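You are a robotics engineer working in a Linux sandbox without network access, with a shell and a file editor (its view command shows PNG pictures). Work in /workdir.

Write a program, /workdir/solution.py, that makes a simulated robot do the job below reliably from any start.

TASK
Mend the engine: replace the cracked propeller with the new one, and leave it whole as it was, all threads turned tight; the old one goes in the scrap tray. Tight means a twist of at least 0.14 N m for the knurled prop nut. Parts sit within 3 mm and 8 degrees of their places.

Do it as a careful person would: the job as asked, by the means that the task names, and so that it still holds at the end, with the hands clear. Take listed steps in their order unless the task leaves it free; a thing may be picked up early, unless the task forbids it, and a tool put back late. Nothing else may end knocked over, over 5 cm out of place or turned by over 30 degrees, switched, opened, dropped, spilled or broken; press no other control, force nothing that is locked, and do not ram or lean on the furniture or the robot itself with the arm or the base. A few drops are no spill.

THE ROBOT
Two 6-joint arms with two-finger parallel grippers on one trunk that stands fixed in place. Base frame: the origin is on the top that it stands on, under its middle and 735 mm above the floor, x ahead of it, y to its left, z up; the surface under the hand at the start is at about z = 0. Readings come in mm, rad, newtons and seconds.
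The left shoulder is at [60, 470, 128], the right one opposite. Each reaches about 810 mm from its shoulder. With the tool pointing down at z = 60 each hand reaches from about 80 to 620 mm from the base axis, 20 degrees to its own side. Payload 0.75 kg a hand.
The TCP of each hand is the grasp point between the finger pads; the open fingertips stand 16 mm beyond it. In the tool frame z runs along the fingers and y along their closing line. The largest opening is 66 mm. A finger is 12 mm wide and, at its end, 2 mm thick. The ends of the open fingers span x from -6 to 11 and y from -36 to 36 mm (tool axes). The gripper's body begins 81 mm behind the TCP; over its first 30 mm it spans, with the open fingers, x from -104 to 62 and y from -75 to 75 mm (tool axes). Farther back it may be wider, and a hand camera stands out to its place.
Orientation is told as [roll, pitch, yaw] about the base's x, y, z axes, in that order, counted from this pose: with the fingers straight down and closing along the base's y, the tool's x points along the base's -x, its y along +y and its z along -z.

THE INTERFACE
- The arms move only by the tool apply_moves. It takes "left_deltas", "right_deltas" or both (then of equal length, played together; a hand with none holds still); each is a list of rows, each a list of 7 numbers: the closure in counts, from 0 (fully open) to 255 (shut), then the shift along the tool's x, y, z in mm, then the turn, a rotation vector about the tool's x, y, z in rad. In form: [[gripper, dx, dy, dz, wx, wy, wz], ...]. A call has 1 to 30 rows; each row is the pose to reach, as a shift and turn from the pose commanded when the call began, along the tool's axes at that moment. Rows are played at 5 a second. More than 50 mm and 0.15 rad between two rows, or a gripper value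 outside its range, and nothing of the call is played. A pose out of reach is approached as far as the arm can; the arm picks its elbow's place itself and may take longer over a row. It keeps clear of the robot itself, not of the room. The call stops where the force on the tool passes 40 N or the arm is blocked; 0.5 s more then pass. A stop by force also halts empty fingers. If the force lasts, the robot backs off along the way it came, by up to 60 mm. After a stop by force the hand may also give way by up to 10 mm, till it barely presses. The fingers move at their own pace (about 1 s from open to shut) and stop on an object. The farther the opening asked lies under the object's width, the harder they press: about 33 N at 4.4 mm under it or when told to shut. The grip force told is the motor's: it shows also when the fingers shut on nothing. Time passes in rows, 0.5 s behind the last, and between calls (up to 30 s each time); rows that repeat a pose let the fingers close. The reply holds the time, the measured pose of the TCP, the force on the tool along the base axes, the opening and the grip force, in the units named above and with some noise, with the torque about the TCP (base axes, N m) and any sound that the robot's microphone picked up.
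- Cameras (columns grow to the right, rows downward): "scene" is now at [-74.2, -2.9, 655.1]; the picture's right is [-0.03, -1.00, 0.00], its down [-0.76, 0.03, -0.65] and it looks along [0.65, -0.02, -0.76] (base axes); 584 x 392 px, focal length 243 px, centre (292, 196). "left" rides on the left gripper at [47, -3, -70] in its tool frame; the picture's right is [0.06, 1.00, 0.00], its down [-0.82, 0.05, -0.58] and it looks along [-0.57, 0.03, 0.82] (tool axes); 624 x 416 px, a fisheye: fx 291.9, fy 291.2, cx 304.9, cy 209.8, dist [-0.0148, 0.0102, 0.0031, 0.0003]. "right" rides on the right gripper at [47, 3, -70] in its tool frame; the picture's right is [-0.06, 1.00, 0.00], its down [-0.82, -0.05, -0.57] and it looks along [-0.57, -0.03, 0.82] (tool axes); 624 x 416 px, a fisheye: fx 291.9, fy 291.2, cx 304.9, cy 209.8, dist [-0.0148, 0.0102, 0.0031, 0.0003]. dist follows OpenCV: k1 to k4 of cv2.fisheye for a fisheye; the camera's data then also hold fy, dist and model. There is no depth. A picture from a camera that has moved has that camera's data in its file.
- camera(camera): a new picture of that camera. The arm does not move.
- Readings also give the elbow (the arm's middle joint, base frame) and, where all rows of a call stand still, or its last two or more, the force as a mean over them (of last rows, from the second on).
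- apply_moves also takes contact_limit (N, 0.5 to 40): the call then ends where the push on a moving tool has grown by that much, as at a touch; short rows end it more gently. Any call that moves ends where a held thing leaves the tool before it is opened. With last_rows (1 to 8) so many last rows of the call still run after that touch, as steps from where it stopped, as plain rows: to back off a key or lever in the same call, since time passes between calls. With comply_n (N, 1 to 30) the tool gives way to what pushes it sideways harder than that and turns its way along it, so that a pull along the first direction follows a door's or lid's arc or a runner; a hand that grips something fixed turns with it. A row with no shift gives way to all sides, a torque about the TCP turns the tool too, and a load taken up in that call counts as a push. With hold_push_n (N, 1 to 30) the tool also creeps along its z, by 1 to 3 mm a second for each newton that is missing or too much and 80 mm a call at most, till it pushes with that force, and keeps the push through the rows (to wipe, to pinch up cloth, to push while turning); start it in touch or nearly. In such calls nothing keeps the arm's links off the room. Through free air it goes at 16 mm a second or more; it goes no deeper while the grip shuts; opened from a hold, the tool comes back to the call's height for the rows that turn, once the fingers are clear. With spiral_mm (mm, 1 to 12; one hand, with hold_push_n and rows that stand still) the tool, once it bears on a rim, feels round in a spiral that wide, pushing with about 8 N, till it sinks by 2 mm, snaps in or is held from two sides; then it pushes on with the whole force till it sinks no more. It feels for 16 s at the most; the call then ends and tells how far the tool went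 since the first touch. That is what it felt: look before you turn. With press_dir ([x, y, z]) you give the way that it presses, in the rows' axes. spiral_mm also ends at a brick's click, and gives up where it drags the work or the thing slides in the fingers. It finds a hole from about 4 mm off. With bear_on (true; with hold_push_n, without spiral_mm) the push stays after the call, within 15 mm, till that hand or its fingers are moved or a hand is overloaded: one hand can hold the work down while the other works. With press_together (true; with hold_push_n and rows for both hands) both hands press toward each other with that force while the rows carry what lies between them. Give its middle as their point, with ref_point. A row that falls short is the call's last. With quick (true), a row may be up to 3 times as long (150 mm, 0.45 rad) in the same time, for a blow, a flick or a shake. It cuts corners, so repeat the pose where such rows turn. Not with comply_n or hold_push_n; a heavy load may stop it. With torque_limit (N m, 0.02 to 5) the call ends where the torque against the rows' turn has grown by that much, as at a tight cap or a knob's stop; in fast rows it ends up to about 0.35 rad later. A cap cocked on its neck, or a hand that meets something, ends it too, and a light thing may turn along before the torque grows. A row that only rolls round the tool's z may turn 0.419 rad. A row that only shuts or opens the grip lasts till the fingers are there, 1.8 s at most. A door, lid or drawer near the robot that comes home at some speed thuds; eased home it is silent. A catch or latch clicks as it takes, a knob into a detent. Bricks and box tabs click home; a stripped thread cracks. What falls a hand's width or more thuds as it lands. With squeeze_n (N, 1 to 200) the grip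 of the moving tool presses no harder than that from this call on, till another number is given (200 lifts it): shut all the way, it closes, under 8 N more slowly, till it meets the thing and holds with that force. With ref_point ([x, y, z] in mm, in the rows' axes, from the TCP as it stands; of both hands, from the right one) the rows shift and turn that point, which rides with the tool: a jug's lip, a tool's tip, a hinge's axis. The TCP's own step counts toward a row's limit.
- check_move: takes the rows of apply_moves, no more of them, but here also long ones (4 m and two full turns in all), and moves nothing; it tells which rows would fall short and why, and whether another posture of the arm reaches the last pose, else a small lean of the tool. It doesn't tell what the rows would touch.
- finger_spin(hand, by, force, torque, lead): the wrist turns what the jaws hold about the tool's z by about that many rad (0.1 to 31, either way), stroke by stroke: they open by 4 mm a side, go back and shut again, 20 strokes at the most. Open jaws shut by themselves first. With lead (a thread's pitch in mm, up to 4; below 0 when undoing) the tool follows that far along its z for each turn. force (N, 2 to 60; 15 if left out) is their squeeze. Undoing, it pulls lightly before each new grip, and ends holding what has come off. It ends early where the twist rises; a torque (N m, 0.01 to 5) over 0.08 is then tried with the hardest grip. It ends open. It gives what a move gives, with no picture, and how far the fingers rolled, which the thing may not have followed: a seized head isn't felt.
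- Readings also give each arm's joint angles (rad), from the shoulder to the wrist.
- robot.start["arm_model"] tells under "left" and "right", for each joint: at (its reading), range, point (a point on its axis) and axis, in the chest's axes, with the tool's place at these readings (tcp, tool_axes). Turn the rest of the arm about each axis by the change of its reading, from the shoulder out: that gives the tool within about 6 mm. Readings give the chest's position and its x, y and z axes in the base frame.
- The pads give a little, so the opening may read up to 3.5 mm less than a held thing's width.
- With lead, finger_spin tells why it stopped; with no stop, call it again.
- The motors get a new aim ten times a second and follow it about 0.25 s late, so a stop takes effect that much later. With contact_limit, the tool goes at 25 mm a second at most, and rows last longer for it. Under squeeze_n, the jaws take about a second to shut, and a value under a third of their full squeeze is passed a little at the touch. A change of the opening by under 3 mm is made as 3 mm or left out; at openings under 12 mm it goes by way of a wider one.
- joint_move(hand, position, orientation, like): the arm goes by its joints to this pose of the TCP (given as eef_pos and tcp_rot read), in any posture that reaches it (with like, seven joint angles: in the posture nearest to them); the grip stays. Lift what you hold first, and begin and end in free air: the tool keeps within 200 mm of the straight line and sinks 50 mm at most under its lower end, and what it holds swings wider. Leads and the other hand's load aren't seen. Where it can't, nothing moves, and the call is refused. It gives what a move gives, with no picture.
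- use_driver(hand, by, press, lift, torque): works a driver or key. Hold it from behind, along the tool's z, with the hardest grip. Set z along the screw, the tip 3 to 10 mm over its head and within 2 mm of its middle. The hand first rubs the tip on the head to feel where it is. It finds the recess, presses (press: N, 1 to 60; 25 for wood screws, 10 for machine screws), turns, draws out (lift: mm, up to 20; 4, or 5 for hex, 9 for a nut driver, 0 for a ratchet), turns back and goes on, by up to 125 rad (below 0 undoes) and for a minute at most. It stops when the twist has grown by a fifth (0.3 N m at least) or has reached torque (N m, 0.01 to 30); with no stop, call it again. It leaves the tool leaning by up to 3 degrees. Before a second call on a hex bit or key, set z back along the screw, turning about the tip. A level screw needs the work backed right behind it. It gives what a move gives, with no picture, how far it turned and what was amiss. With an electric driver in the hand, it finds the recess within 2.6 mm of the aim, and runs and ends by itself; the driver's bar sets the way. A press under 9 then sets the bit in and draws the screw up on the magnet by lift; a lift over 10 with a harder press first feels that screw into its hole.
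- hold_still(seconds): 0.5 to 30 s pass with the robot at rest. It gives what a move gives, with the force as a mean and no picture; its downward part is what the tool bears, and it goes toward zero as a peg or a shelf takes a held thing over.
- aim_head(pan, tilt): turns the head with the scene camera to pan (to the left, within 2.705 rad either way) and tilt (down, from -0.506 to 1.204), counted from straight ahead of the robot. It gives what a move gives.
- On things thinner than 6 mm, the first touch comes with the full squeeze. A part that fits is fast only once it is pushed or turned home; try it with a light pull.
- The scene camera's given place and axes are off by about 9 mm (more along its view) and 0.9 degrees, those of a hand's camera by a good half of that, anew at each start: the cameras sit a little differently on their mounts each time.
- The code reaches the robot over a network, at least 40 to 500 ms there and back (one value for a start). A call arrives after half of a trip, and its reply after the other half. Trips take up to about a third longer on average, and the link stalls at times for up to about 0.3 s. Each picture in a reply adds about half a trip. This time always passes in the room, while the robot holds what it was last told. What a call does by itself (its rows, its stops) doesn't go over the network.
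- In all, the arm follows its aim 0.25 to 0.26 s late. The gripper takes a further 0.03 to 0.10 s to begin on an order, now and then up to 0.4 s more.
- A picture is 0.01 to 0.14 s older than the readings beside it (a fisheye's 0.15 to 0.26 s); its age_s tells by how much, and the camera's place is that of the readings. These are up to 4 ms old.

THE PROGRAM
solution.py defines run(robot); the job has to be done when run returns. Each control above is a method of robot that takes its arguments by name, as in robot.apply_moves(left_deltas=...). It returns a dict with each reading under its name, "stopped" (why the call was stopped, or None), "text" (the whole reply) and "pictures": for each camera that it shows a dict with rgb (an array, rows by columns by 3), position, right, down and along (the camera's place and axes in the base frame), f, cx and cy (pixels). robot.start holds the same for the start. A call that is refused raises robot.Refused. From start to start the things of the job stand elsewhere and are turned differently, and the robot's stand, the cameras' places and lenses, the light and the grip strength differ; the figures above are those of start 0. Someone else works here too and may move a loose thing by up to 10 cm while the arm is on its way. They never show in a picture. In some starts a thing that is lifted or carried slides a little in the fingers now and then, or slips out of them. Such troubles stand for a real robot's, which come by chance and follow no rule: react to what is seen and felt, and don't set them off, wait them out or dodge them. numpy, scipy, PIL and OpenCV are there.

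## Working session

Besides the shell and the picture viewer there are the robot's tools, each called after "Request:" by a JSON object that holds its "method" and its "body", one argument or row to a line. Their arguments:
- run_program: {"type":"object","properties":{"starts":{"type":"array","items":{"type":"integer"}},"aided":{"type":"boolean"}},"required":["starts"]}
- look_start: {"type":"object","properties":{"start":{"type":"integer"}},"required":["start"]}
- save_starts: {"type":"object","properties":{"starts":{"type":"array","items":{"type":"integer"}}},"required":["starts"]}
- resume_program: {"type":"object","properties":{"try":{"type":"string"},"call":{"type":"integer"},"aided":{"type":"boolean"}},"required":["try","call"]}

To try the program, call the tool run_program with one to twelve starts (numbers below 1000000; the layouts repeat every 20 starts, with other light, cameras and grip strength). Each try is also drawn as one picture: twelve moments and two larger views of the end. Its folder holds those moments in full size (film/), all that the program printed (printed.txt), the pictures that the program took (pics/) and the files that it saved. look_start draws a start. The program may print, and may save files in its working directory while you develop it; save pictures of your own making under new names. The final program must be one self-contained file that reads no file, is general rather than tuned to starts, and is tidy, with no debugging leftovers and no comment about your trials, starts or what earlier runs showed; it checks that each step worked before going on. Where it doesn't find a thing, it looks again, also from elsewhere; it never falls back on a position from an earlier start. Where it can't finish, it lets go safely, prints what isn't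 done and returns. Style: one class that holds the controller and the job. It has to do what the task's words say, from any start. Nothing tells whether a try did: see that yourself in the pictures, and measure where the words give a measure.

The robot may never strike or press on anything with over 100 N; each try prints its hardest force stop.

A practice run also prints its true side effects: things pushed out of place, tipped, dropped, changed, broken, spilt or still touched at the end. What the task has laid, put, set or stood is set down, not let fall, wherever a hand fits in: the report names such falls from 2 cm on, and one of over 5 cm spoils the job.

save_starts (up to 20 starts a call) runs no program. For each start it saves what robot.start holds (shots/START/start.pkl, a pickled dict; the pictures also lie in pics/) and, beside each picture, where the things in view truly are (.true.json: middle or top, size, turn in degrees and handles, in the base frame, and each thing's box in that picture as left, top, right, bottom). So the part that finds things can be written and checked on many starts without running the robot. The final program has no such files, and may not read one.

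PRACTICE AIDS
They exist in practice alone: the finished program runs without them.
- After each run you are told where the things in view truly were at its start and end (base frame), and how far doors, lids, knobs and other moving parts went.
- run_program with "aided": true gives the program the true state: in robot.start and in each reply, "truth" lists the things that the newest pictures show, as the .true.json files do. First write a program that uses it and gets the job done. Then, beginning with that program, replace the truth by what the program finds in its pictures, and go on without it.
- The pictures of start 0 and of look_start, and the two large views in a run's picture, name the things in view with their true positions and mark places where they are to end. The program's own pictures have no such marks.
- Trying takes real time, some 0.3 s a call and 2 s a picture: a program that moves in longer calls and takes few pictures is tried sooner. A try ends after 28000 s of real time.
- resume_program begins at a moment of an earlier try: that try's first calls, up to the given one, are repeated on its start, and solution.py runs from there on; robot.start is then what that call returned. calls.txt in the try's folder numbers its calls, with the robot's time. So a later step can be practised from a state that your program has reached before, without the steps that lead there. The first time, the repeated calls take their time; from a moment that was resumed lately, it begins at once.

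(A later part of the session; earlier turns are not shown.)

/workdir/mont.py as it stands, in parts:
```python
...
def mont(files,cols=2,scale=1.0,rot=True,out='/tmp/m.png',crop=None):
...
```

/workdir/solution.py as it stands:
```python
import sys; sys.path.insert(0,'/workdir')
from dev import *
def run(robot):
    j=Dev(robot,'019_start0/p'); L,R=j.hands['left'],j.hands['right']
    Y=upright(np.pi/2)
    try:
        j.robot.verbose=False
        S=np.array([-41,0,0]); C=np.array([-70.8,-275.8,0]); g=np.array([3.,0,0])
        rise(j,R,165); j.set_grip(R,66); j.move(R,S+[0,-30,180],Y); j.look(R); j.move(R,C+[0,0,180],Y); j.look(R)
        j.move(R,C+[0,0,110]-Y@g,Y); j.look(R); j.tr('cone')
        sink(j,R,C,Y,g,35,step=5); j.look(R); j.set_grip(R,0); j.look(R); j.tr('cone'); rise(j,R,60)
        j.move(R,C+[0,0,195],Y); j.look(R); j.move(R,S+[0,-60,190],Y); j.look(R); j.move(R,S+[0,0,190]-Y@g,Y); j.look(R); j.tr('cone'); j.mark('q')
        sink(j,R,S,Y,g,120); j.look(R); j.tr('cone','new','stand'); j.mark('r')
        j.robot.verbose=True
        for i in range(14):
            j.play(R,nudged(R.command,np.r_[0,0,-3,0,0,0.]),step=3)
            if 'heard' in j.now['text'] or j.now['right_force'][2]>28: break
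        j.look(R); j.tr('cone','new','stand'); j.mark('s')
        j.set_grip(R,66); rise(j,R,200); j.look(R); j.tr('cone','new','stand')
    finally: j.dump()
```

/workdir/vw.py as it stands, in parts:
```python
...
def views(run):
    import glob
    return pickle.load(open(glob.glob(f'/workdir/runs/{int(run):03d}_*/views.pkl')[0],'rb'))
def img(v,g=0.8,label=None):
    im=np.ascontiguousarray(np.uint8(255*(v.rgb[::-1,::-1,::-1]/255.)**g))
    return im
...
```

View /tmp/m.png

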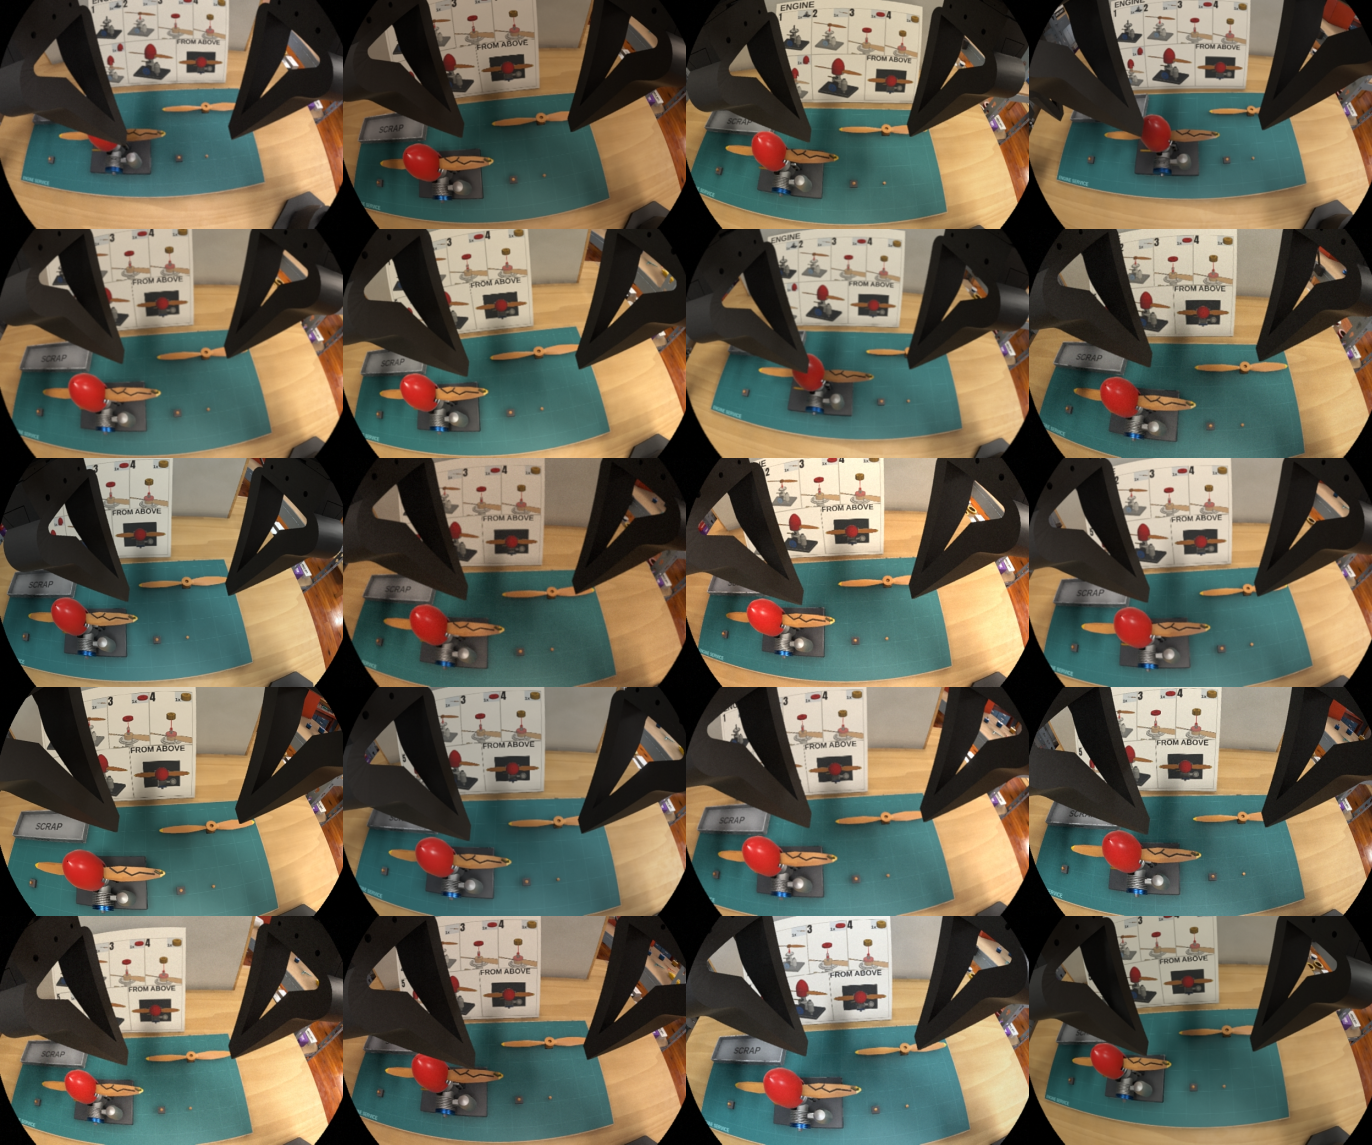

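```bash
cd /workdir; cat > t13.py <<'E'
from vw import *
def cls(v):
    hsv=cv2.cvtColor(cv2.GaussianBlur(v.rgb,(0,0),0.8).astype(np.float32)+3,cv2.COLOR_RGB2HSV)
    h,s,val=np.moveaxis(hsv,2,0); h=(h+60)%360-60
    out=np.zeros(v.rgb.shape,np.uint8)
    ok=(s>0.25)&(val>25)
    out[ok&(h<12)&(h>-25)]=(0,0,255); out[ok&(h>=12)&(h<20)]=(255,0,255); out[ok&(h>=20)&(h<36)]=(0,128,255); out[ok&(h>=36)&(h<70)]=(0,255,255); out[ok&(h>=70)&(h<140)]=(0,255,0); out[(s>0.15)&(h>=140)&(h<215)]=(128,128,0)
    return np.ascontiguousarray(out[::-1,::-1])
S=[(10,1),(10,2),(10,3),(10,8),(10,11),(10,12),(12,2),(12,4),(12,10),(17,3),(17,7),(16,7)]
ims=[]
for r,i in S:
    v=views(r)[i]; c=(slice(130,416),slice(150,490))
    ims+= [img(v)[c],cls(v)[c]]
mont(ims,4,1)
im=cv2.imread('/tmp/m.png'); print(im.shape)
E
python t13.py
```

```text
(1716, 1360, 3)
```

View /tmp/m.png

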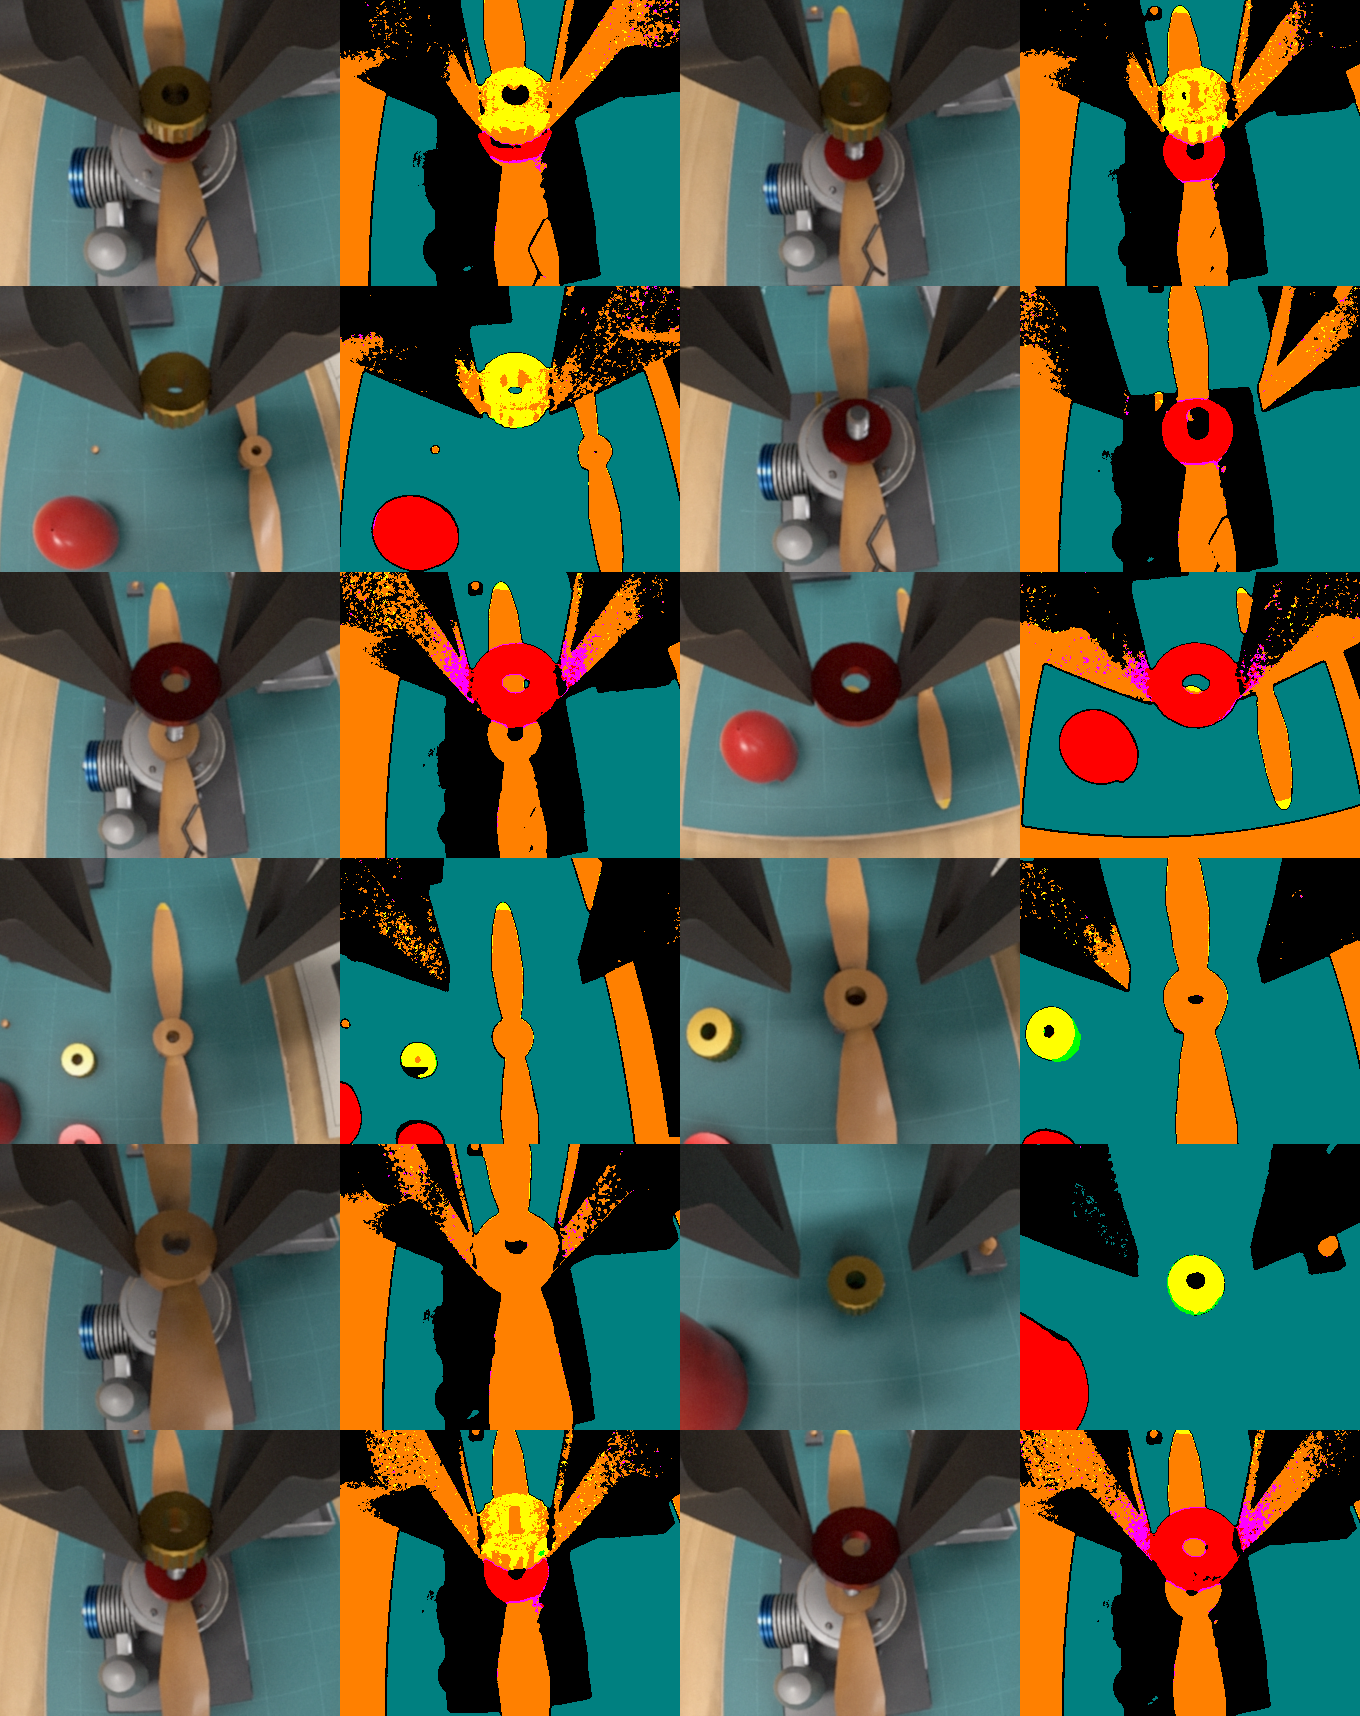

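```bash
cd /workdir; ls; wc -l core.py dev.py solution.py
```

```text
__pycache__
core.py
dctl.py
dev.py
dev_list.py
dpose.py
dv.py
mont.py
pics
pl.sh
runs
shots
solution.py
start0
t1.py
t10.py
t11.py
t12.py
t13.py
t2.py
t3.py
t4.py
t5.py
t6.py
t7.py
t8.py
t9.py
vw.py
  499 core.py
   56 dev.py
   20 solution.py
  575 total
```

```bash
cd /workdir; cat core.py
```

```text
"""Replace the cracked propeller of a model engine with a two-armed robot.

All work is planned in the frame of the teal board (origin under its middle, mm).
The outline and grid of its mat give the true pose of a hand camera in every
picture, and the finger outlines give the place of that camera on the hand.
"""
from types import SimpleNamespace as Record

import cv2
import numpy as np
from scipy.spatial.transform import Rotation

HANDS = ("left", "right")
JOINTS = [0, 1, 3, 4, 5, 6]
DOWN = np.diag([-1.0, 1.0, -1.0])
UP = np.array([0.0, 0.0, 1.0])
WIDEST = 66.0
TIP = 16.0

MAT_Z = 12.0
MAT_HALF = np.array([147.0, 347.0])
MAT_GRID = (np.arange(-120, 131, 50) * 294 / 300, np.arange(-325, 326, 50) * 694 / 700)
EDGE_BLEED_PX = 0.35

# Three outline edges of a finger, two points each: tool x, distance behind the pad, tool z.
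FINGER_EDGES = np.array([[[-2.96, 0.15, 12.0], [-19.69, 4.91, -33.0]],
                         [[1.5, -0.05, 16.0], [7.0, -0.05, 16.0]],
                         [[8.19, 2.30, 15.0], [13.31, 12.75, -10.0]]])


class Failed(Exception):
    pass


# ---------------------------------------------------------------- geometry

def turn(vector):
    return Rotation.from_rotvec(vector).as_matrix()


def turn_vector(matrix):
    return Rotation.from_matrix(matrix).as_rotvec()


def unit(v):
    return v / np.linalg.norm(v, axis=-1, keepdims=True)


def skew(v):
    return np.cross(np.eye(3), v)


def upright(yaw):
    """Tool axes with the fingers straight down."""
    return turn(UP * yaw) @ DOWN


def nearest_rotation(matrix):
    u, _, vt = np.linalg.svd(matrix)
    return u @ vt


def nudged(pose, twist):
    return pose[0] + twist[:3], turn(twist[3:6]) @ pose[1]


def twist_between(a, b):
    return np.r_[b[0] - a[0], turn_vector(b[1] @ a[1].T)]


def compose(a, b):
    return a[0] + a[1] @ b[0], a[1] @ b[1]


def inverse(a):
    return -a[1].T @ a[0], a[1].T


def robust_fit(residuals, x, prior_cov, scale, rounds=5):
    """Gauss-Newton with Cauchy weights and a zero-mean prior; gives x, its covariance, residuals."""
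    x = np.array(x, float)
    steps = np.sqrt(np.diag(prior_cov)) * 1e-3
    prior = np.linalg.inv(prior_cov)
    for _ in range(rounds):
        r = residuals(x)
        jac = np.stack([(residuals(x + s) - r) / s.max() for s in np.diag(steps)], 1)
        weight = 1 / (scale ** 2 + r ** 2)
        cov = np.linalg.inv(jac.T @ (jac * weight[:, None]) + prior)
        x -= cov @ (jac.T @ (weight * r) + prior @ x)
    return x, cov, residuals(x)


def arm_geometry(model, chest):
    return Record(at=np.array(model["at"])[JOINTS], points=np.array(model["point"])[JOINTS] + chest,
                  axes=unit(np.array(model["axis"])[JOINTS]), range=np.array(model["range"])[JOINTS],
                  tool=(np.array(model["tcp"]) + chest, nearest_rotation(np.array(model["tool_axes"]).T)))


def forward(arm, q):
    """Tool pose, Jacobian and joint places at the joint angles q."""
    link, axes, points = (np.zeros(3), np.eye(3)), [], []
    for axis, point, angle in zip(arm.axes, arm.points, q - arm.at):
        axes.append(link[1] @ axis)
        points.append(link[1] @ point + link[0])
        rot = turn(axis * angle)
        link = compose(link, (point - rot @ point, rot))
    tool = compose(link, arm.tool)
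    axes, points = np.array(axes), np.array(points)
    return tool, np.vstack([np.cross(axes, tool[0] - points).T, axes.T]), points


def joints_for(arm, pose, q):
    q = np.array(q, float)
    scale = np.array([1, 1, 1, 200, 200, 200.0])
    for _ in range(40):
        tool, jac, _ = forward(arm, q)
        jac = jac * scale[:, None]
        step = np.linalg.solve(jac.T @ jac + 25 * np.eye(6), jac.T @ (twist_between(tool, pose) * scale))
        q += step * min(1, 0.25 / (np.abs(step).max() + 1e-12))
        q[2] = max(q[2], arm.range[2, 0])
        if np.abs(step).max() < 1e-4:
            break
    return q


# ---------------------------------------------------------------- cameras

def view_of(picture):
    axes = nearest_rotation(np.array([picture["right"], picture["down"], picture["along"]]).T)
    return Record(rgb=np.ascontiguousarray(picture["rgb"]), pose=(np.array(picture["position"], float), axes),
                  focal=np.array([picture["f"], picture.get("fy", picture["f"])]),
                  centre=np.array([picture["cx"], picture["cy"]]), dist=picture.get("dist"))


def placed(view, pose):
    return Record(**{**vars(view), "pose": pose})


def lens_gain(view, angle):
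    a2 = angle * angle
    k = view.dist
    return 1 + a2 * (k[0] + a2 * (k[1] + a2 * (k[2] + a2 * k[3])))


def project(view, points):
    q = (np.asarray(points, float) - view.pose[0]) @ view.pose[1]
    if view.dist is None:
        return view.centre + view.focal * q[..., :2] / q[..., 2:]
    r = np.hypot(q[..., 0], q[..., 1]) + 1e-9
    angle = np.arctan2(r, q[..., 2])
    return view.centre + view.focal * q[..., :2] * (angle * lens_gain(view, angle) / r)[..., None]


def camera_rays(view, pixels):
    m = (np.asarray(pixels, float) - view.centre) / view.focal
    if view.dist is None:
        return unit(np.concatenate([m, np.ones_like(m[..., :1])], -1))
    bent = np.linalg.norm(m, axis=-1, keepdims=True) + 1e-9
    angle = bent
    for _ in range(5):
        angle = bent / lens_gain(view, angle)
    return np.concatenate([m * np.sin(angle) / bent, np.cos(angle)], -1)


def on_level(view, pixels, z):
    rays = camera_rays(view, pixels) @ view.pose[1].T
    return view.pose[0] + rays * ((z - view.pose[0][2]) / np.minimum(rays[..., 2], -1e-3))[..., None]


def sample(image, pixels):
    flat = pixels.reshape(len(pixels), -1, 2).astype(np.float32)
    values = cv2.remap(image, flat[..., 0], flat[..., 1], cv2.INTER_LINEAR)
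    return values.reshape(pixels.shape[:-1] + image.shape[2:])


def colours(view):
    """Masks of the colours that matter, judged by ratios so that brightness does not count."""
    if not hasattr(view, "masks"):
        r, g, b = np.moveaxis(cv2.GaussianBlur(view.rgb, (0, 0), 1.0).astype(np.float32) + 4, 2, 0)
        view.masks = Record(teal=(g > 1.12 * r) & (g > 0.72 * b) & (b > 0.6 * g) & (g > 22),
                            wood=(r > 1.08 * g) & (r < 1.9 * g) & (g > 1.05 * b) & (r > 60),
                            red=(r > 2.2 * g) & (r > 2.0 * b) & (r > 45))
    return view.masks


def morph(mask, operation, size):
    return cv2.morphologyEx(mask.astype(np.uint8), operation, np.ones((size, size), np.uint8)) > 0


def step_place(slope, offsets, peak):
    """Sub-sample place of a step from the top half of the slope's peak."""
    near = np.abs(np.arange(len(slope)) - peak) <= 6
    weight = np.clip(slope - 0.5 * slope[peak], 0, None) * near
    return weight @ offsets / weight.sum()


# ---------------------------------------------------------------- the mat as a calibration target

def line_errors(view, pose, rays, lines):
    """Pixel distances of rays from mat lines, each given as (axis, coordinate)."""
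    world = rays @ pose[1].T
    axis = lines[:, 0].astype(int)
    across, drop = lines[:, 1] - pose[0][axis], pose[0][2] - MAT_Z
    return view.focal[0] * (world[np.arange(len(axis)), axis] * drop + world[:, 2] * across) / np.hypot(across, drop)


def outline_fit(view, pose_of, cov):
    """Pull the camera onto the mat's outline from some centimetres off."""
    masks = colours(view)
    teal = morph(masks.teal, cv2.MORPH_OPEN, 5)
    rim = teal & ~morph(teal, cv2.MORPH_ERODE, 3) & morph(masks.wood, cv2.MORPH_DILATE, 7)
    pixels = np.argwhere(rim)[::2, ::-1].astype(float)
    rays = camera_rays(view, pixels)
    sides = np.array([(axis, sign * MAT_HALF[axis]) for axis in (0, 1) for sign in (1, -1)])
    x = np.zeros(len(cov))
    for gate, scale in ((55, 24), (45, 14), (30, 8), (18, 4), (8, 2), (5, 1.5)):
        pose = pose_of(x)
        points = on_level(placed(view, pose), pixels, MAT_Z)
        gaps = np.abs(points[:, [0, 0, 1, 1]] - sides[:, 1])
        stretch = np.maximum(1, ((points - pose[0]) ** 2).sum(1) / (350 * pose[0][2]))
        near = (gaps.min(1) < gate * stretch) & (np.abs(points[:, :2]) < MAT_HALF + 2 * gate).all(1)
        lines = sides[gaps.argmin(1)][near]
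        x, _, _ = robust_fit(lambda x: line_errors(view, pose_of(x), rays[near], lines), x, cov / 4, scale, 3)
    return x


def mat_strips(view, image, pieces, half_width, half_length):
    across = np.linspace(-half_width, half_width, 41)
    along = np.linspace(-half_length, half_length, 25)
    a, b = np.broadcast_arrays(pieces[:, 1, None, None] + across[:, None], pieces[:, 2, None, None] + along)
    first = pieces[:, 0, None, None] == 0
    points = np.stack([np.where(first, a, b), np.where(first, b, a), np.full_like(a, MAT_Z)], -1)
    return sample(image, project(view, points)), across, along


def mat_marks(view, reach):
    """Measure the grid lines and the outline near where they are expected; gives rays and lines."""
    masks = colours(view)
    if not hasattr(view, "mat_layers"):
        rgb = view.rgb.astype(np.float32)
        grey = np.log(rgb @ np.float32([0.35, 0.45, 0.2]) + 8)
        ridge = cv2.GaussianBlur(grey, (0, 0), 0.9) - cv2.GaussianBlur(grey, (0, 0), 2.5)
        view.mat_layers = np.dstack([ridge, morph(masks.teal, cv2.MORPH_ERODE, 7), rgb[..., 0],
                                     masks.wood * 1.0 - masks.teal]).astype(np.float32)
    found = []
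    pieces = np.array([(axis, at, mid) for axis in (0, 1) for at in MAT_GRID[axis]
                       for mid in (MAT_GRID[1 - axis][1:] + MAT_GRID[1 - axis][:-1]) / 2])
    strips, across, along = mat_strips(view, view.mat_layers, pieces, reach, 22)
    for (axis, at, mid), strip in zip(pieces, strips):
        clear = strip[..., 1].min(0) > 0.99
        if clear.sum() < 10:
            continue
        profile = strip[:, clear, 0].mean(1)
        k = profile.argmax()
        if 2 <= k < len(across) - 2 and profile[k] > 0.003:
            shift = (profile[k - 2] - profile[k + 2]) / (profile[k - 2] - 2 * profile[k] + profile[k + 2] - 1e-9)
            found.append((axis, at, mid + along[clear].mean(), across[k] + shift * (across[1] - across[0])))
    pieces = np.array([(axis, sign * MAT_HALF[axis], mid) for axis in (0, 1) for sign in (1, -1)
                       for mid in np.arange(22 - MAT_HALF[1 - axis], MAT_HALF[1 - axis] - 20, 25)])
    strips, across, _ = mat_strips(view, view.mat_layers, pieces, reach + 3, 12)
    for (axis, at, mid), strip in zip(pieces, strips):
        profile = strip.mean(1)[::int(np.sign(at))]
        slope = np.gradient(profile[:, 2])
        k = slope.argmax()
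        if profile[:3, 3].mean() < -0.95 and profile[-3:, 3].mean() > 0.9 and 3 <= k < len(across) - 3:
            drop = view.pose[0][2] - MAT_Z
            side, far = at - view.pose[0][int(axis)], mid - view.pose[0][1 - int(axis)]
            mm_per_px = np.sqrt(side ** 2 + far ** 2 + drop ** 2) * np.hypot(side, drop) / drop / view.focal[0]
            found.append((axis, at, mid, np.sign(at) * (step_place(slope, across, k) + EDGE_BLEED_PX * mm_per_px)))
    axis, at, mid, off = np.array(found).reshape(-1, 4).T
    points = np.c_[np.where(axis == 0, at + off, mid), np.where(axis == 0, mid, at + off), np.full_like(at, MAT_Z)]
    return unit((points - view.pose[0]) @ view.pose[1]), np.c_[axis, at]


def mat_fit(view, pose_of, cov, x):
    """Refine the camera on grid and outline; gives x, its covariance and how well it is supported."""
    for reach in (8, 5, 3.5):
        rays, lines = mat_marks(placed(view, pose_of(x)), reach)
        x, fitted, errors = robust_fit(lambda x: line_errors(view, pose_of(x), rays, lines), x, cov, reach / 10)
    good = np.abs(errors) < 0.4
    distinct = [len(np.unique(lines[good & (lines[:, 0] == axis), 1])) for axis in (0, 1)]
    support = good.sum() if min(distinct) >= 2 and good.sum() > 0.6 * len(good) else 0
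    return x, fitted, support


# ---------------------------------------------------------------- the fingers as a calibration target

def finger_lines(opening):
    for side in (1, -1):
        for number, edge in enumerate(FINGER_EDGES):
            a, b = (edge + [0, opening / 2, 0]) * [1, side, 1]
            yield a, b, np.array([1.0, 0, 0] if number == 2 else [0, -side, 0]), 5 if number == 1 else 14


def finger_marks(view, opening, reach):
    """Rays to the finger outlines near where they are expected, with the ends of each one's edge."""
    image = cv2.GaussianBlur(view.rgb.astype(np.float32), (0, 0), 0.7)
    offsets = np.arange(-reach - 3, reach + 3.01, 0.5)
    found = []
    for a, b, outward, count in finger_lines(opening):
        points = np.linspace(a, b, count)
        pixels = project(view, points)
        along = unit(project(view, points + (b - a) * 0.01) - pixels)
        normal = along[:, ::-1] * [1, -1]
        normal *= np.sign(((project(view, points + outward) - pixels) * normal).sum())
        grid = (pixels[:, None, None] + offsets[:, None, None] * normal[:, None, None]
                + np.arange(-2, 3)[:, None] * along[:, None, None])
        for pixel, way, profile in zip(pixels, normal, sample(image, grid).mean(2).max(2)):
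            slope = np.gradient(profile)
            k = 6 + (slope / (profile + 10))[6:-6].argmax()
            if slope[k] > 2.5 and profile[k - 6] < 85:
                k += slope[k - 2:k + 3].argmax() - 2
                found.append(np.r_[camera_rays(view, pixel + way * step_place(slope, offsets, k)), a, b])
    return np.array(found).reshape(-1, 9)


def mount_fit(views, nominal):
    """The camera's true pose in the tool frame from (view, opening) pairs, and its support."""
    cov = np.diag(np.r_[[4.5] * 3, [0.007] * 3] ** 2)

    def errors(x, marks):
        place, axes = nudged(nominal, x)
        normals = unit(np.cross(marks[:, 3:6] - place, marks[:, 6:] - place))
        return views[0][0].focal[0] * ((marks[:, :3] @ axes.T) * normals).sum(1)

    best = (nominal, 0)
    for shift in [np.zeros(3), *(8 * np.eye(3)), *(-8 * np.eye(3))]:
        x = np.r_[shift, np.zeros(3)]
        for reach in (28, 14, 7, 4, 3):
            marks = np.vstack([finger_marks(placed(view, nudged(nominal, x)), opening, reach)
                               for view, opening in views])
            x, _, left_over = robust_fit(lambda x: errors(x, marks), x, cov, reach / 8)
        support = (np.abs(left_over) < 0.4).sum() / (66 * len(views))
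        if support > best[1]:
            best = (nudged(nominal, x), support)
        if support > 0.7:
            break
    return best


class EngineJob:
    """Controller for both arms, and the repair itself."""

    def __init__(self, robot):
        self.robot = robot
        self.now = robot.start
        self.board = (np.zeros(3), np.eye(3))
        chest = np.array(robot.start["chest position"])
        self.hands = {}
        for name in HANDS:
            hand = self.hands[name] = Record(name=name, grip=0, holding=None, finger_views=[])
            hand.arm = arm_geometry(robot.start["arm_model"][name], chest)
            hand.command = self.reading(hand)
            hand.nominal = hand.mount = compose(inverse(hand.command), view_of(robot.start["pictures"][name]).pose)
            hand.error = np.zeros(25)
            hand.error_cov = np.diag(np.r_[[0.02] * 6, [0.01] * 4, [5.0] * 3, [0.02] * 3,
                                           12, 12, 0.02, [0.5] * 3, [0.002] * 3] ** 2)
            hand.last_seen = hand.command

    # ------------------------------------------------------------ where the hands truly are

    def reading(self, hand):
        axes = Rotation.from_euler("xyz", self.now[hand.name + "_tcp_rot"]).as_matrix() @ DOWN
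        return np.array(self.now[hand.name + "_eef_pos"], float), axes

    def joints(self, hand):
        return np.array(self.now[hand.name + "_joint angles"])[JOINTS]

    def opening(self, hand):
        return self.now[hand.name + "_opening"]

    def error_terms(self, hand, pose):
        """How joint offsets, sag, wrist offsets, the board's place and a local rest shift the tool."""
        _, jac, points = forward(hand.arm, joints_for(hand.arm, pose, self.joints(hand)))
        sag = [jac[:, joint] * np.cross(jac[3:, joint], load - points[joint])[2] / 300
               for joint, load in ((1, points[2]), (1, points[4]), (2, points[4]), (4, pose[0]))]
        wrist = np.kron(np.eye(2), turn(UP * np.arctan2(*(points[4] - points[0])[1::-1])))
        board = np.eye(6)[:, [0, 1, 5]]
        board[:3, 2] = np.cross(UP, pose[0] - self.board[0])
        terms = np.hstack([jac, np.array(sag).T, wrist, board, np.eye(6)])
        return np.kron(np.eye(2), self.board[1].T) @ terms

    def true_pose(self, hand, pose=None):
        """The tool's pose in the board frame for a pose as read (the present one by default)."""
        pose = self.reading(hand) if pose is None else pose
        return nudged(compose(inverse(self.board), pose), self.error_terms(hand, pose) @ hand.error)

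    def as_read(self, hand, target):
        pose = compose(self.board, target)
        for _ in range(2):
            pose = compose(self.board, nudged(target, -self.error_terms(hand, pose) @ hand.error))
        return pose

    def find_board(self, view):
        """Place the board frame from a scene picture; false if the mat does not show."""
        teal = morph(morph(colours(view).teal, cv2.MORPH_OPEN, 3), cv2.MORPH_CLOSE, 9)
        count, labels, stats, _ = cv2.connectedComponentsWithStats(teal.astype(np.uint8))
        if count < 2 or stats[1:, cv2.CC_STAT_AREA].max() < 1500:
            return False
        pixels = np.argwhere(labels == 1 + stats[1:, cv2.CC_STAT_AREA].argmax())[:, ::-1]
        corners = cv2.boxPoints(cv2.minAreaRect(on_level(view, pixels, MAT_Z)[:, :2].astype(np.float32)))
        short, long = sorted((corners[1] - corners[0], corners[2] - corners[1]), key=np.linalg.norm)
        if np.abs(np.linalg.norm([short, long], axis=1) / (2 * MAT_HALF) - 1).max() > 0.12:
            return False
        self.board = np.r_[corners.mean(0), 0.0], turn(UP * np.arctan(-long[0] / long[1]))
        return True

    def calibrate_mount(self, hand, view):
        hand.finger_views.append((view, self.opening(hand)))
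        hand.mount, support = mount_fit(hand.finger_views, hand.nominal)
        return support > 0.5

    def locate(self, hand, view):
        """Give the view its true pose and learn the arm's errors from it; view.sure tells if that held."""
        reading = self.reading(hand)
        moved = twist_between(hand.last_seen, reading)
        way = np.linalg.norm(moved[:3]) + 60 * np.linalg.norm(moved[3:])
        hand.error_cov[-6:, -6:] += np.diag(np.r_[[0.3] * 3, [0.0012] * 3] ** 2) * (1 + way / 40)
        hand.last_seen = reading
        terms = self.error_terms(hand, reading)
        expected = self.true_pose(hand)
        cov = terms @ hand.error_cov @ terms.T

        def pose_of(x):
            return compose(nudged(expected, x), hand.mount)

        x, fitted, support = mat_fit(view, pose_of, cov, np.zeros(6))
        if support < 40 or np.trace(cov[3:, 3:]) > 0.02 ** 2:
            wide = cov + np.diag(np.r_[[4.0] * 3, [0.02] * 3] ** 2)
            other = mat_fit(view, pose_of, cov, outline_fit(view, pose_of, wide))
            if other[2] > support:
                x, fitted, support = other
        view.support, view.surprise = support, x
        view.sure = support >= 12
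        if view.sure:
            gain = hand.error_cov @ terms.T @ np.linalg.inv(cov)
            hand.error += gain @ x
            hand.error_cov -= gain @ (cov - fitted) @ gain.T
        view.tool = self.true_pose(hand)
        view.pose = compose(view.tool, hand.mount)
        return view

    def picture(self, camera):
        return view_of(self.robot.camera(camera=camera)["pictures"][camera])

    def look(self, hand):
        return self.locate(hand, self.picture(hand.name))

    # ------------------------------------------------------------ moving

    def play(self, hand, goal, step=30.0, rest=1, **options):
        """Move the command along a straight line to a pose as read; gives why it stopped, or None."""
        while True:
            shift = hand.command[1].T @ (goal[0] - hand.command[0])
            spin = turn_vector(hand.command[1].T @ goal[1])
            count = int(max(1, np.ceil(np.linalg.norm(shift) / step), np.ceil(np.linalg.norm(spin) / 0.13)))
            parts = [i / count for i in range(1, min(count, 30 - rest) + 1)]
            parts += parts[-1:] * rest
            rows = [[hand.grip, *map(float, shift * part), *map(float, spin * part)] for part in parts]
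            self.now = self.robot.apply_moves(**{hand.name + "_deltas": rows}, **options)
            if self.now["stopped"]:
                hand.command = self.reading(hand)
                return self.now["stopped"]
            hand.command = compose(hand.command, (shift * parts[-1], turn(spin * parts[-1])))
            if parts[-1] == 1:
                return None

    def move(self, hand, place, axes, step=30.0, rest=1, **options):
        return self.play(hand, self.as_read(hand, (np.array(place, float), axes)), step, rest, **options)

    def settle(self, hand, place, axes, within=0.7, height=2.0, tries=10):
        """Correct the command until the tool is at the pose despite the joints' friction."""
        goal = self.as_read(hand, (np.array(place, float), axes))
        for _ in range(tries):
            miss = twist_between(self.reading(hand), goal)
            off = np.array([np.hypot(*miss[:2]) > within, abs(miss[2]) > height, np.linalg.norm(miss[3:]) > 0.02])
            if not off.any():
                return True
            self.play(hand, nudged(hand.command, miss * np.repeat(off * [0.6, 0.7, 0.6], [2, 1, 3])))
        return False

    def call(self, hand, control, **arguments):
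        self.now = getattr(self.robot, control)(hand=hand.name, **arguments)
        hand.command = self.reading(hand)
        return self.now["text"]

    def roll(self, hand, angle, pace=0.4, **options):
        """Roll the hand about its own axis, clockwise as seen from behind."""
        count = int(np.ceil(abs(angle) / pace))
        rows = [[hand.grip, 0, 0, 0, 0, 0, float(angle * (i + 1) / count)] for i in range(count)]
        self.now = self.robot.apply_moves(**{hand.name + "_deltas": rows}, **options)
        stopped = self.now["stopped"]
        hand.command = self.reading(hand) if stopped else (hand.command[0], hand.command[1] @ turn(UP * angle))
        return stopped

    def set_grip(self, hand, opening, **options):
        hand.grip = int(round(255 * (1 - np.clip(opening, 0, WIDEST) / WIDEST)))
        self.play(hand, hand.command, rest=3, **options)
        return self.opening(hand)
```

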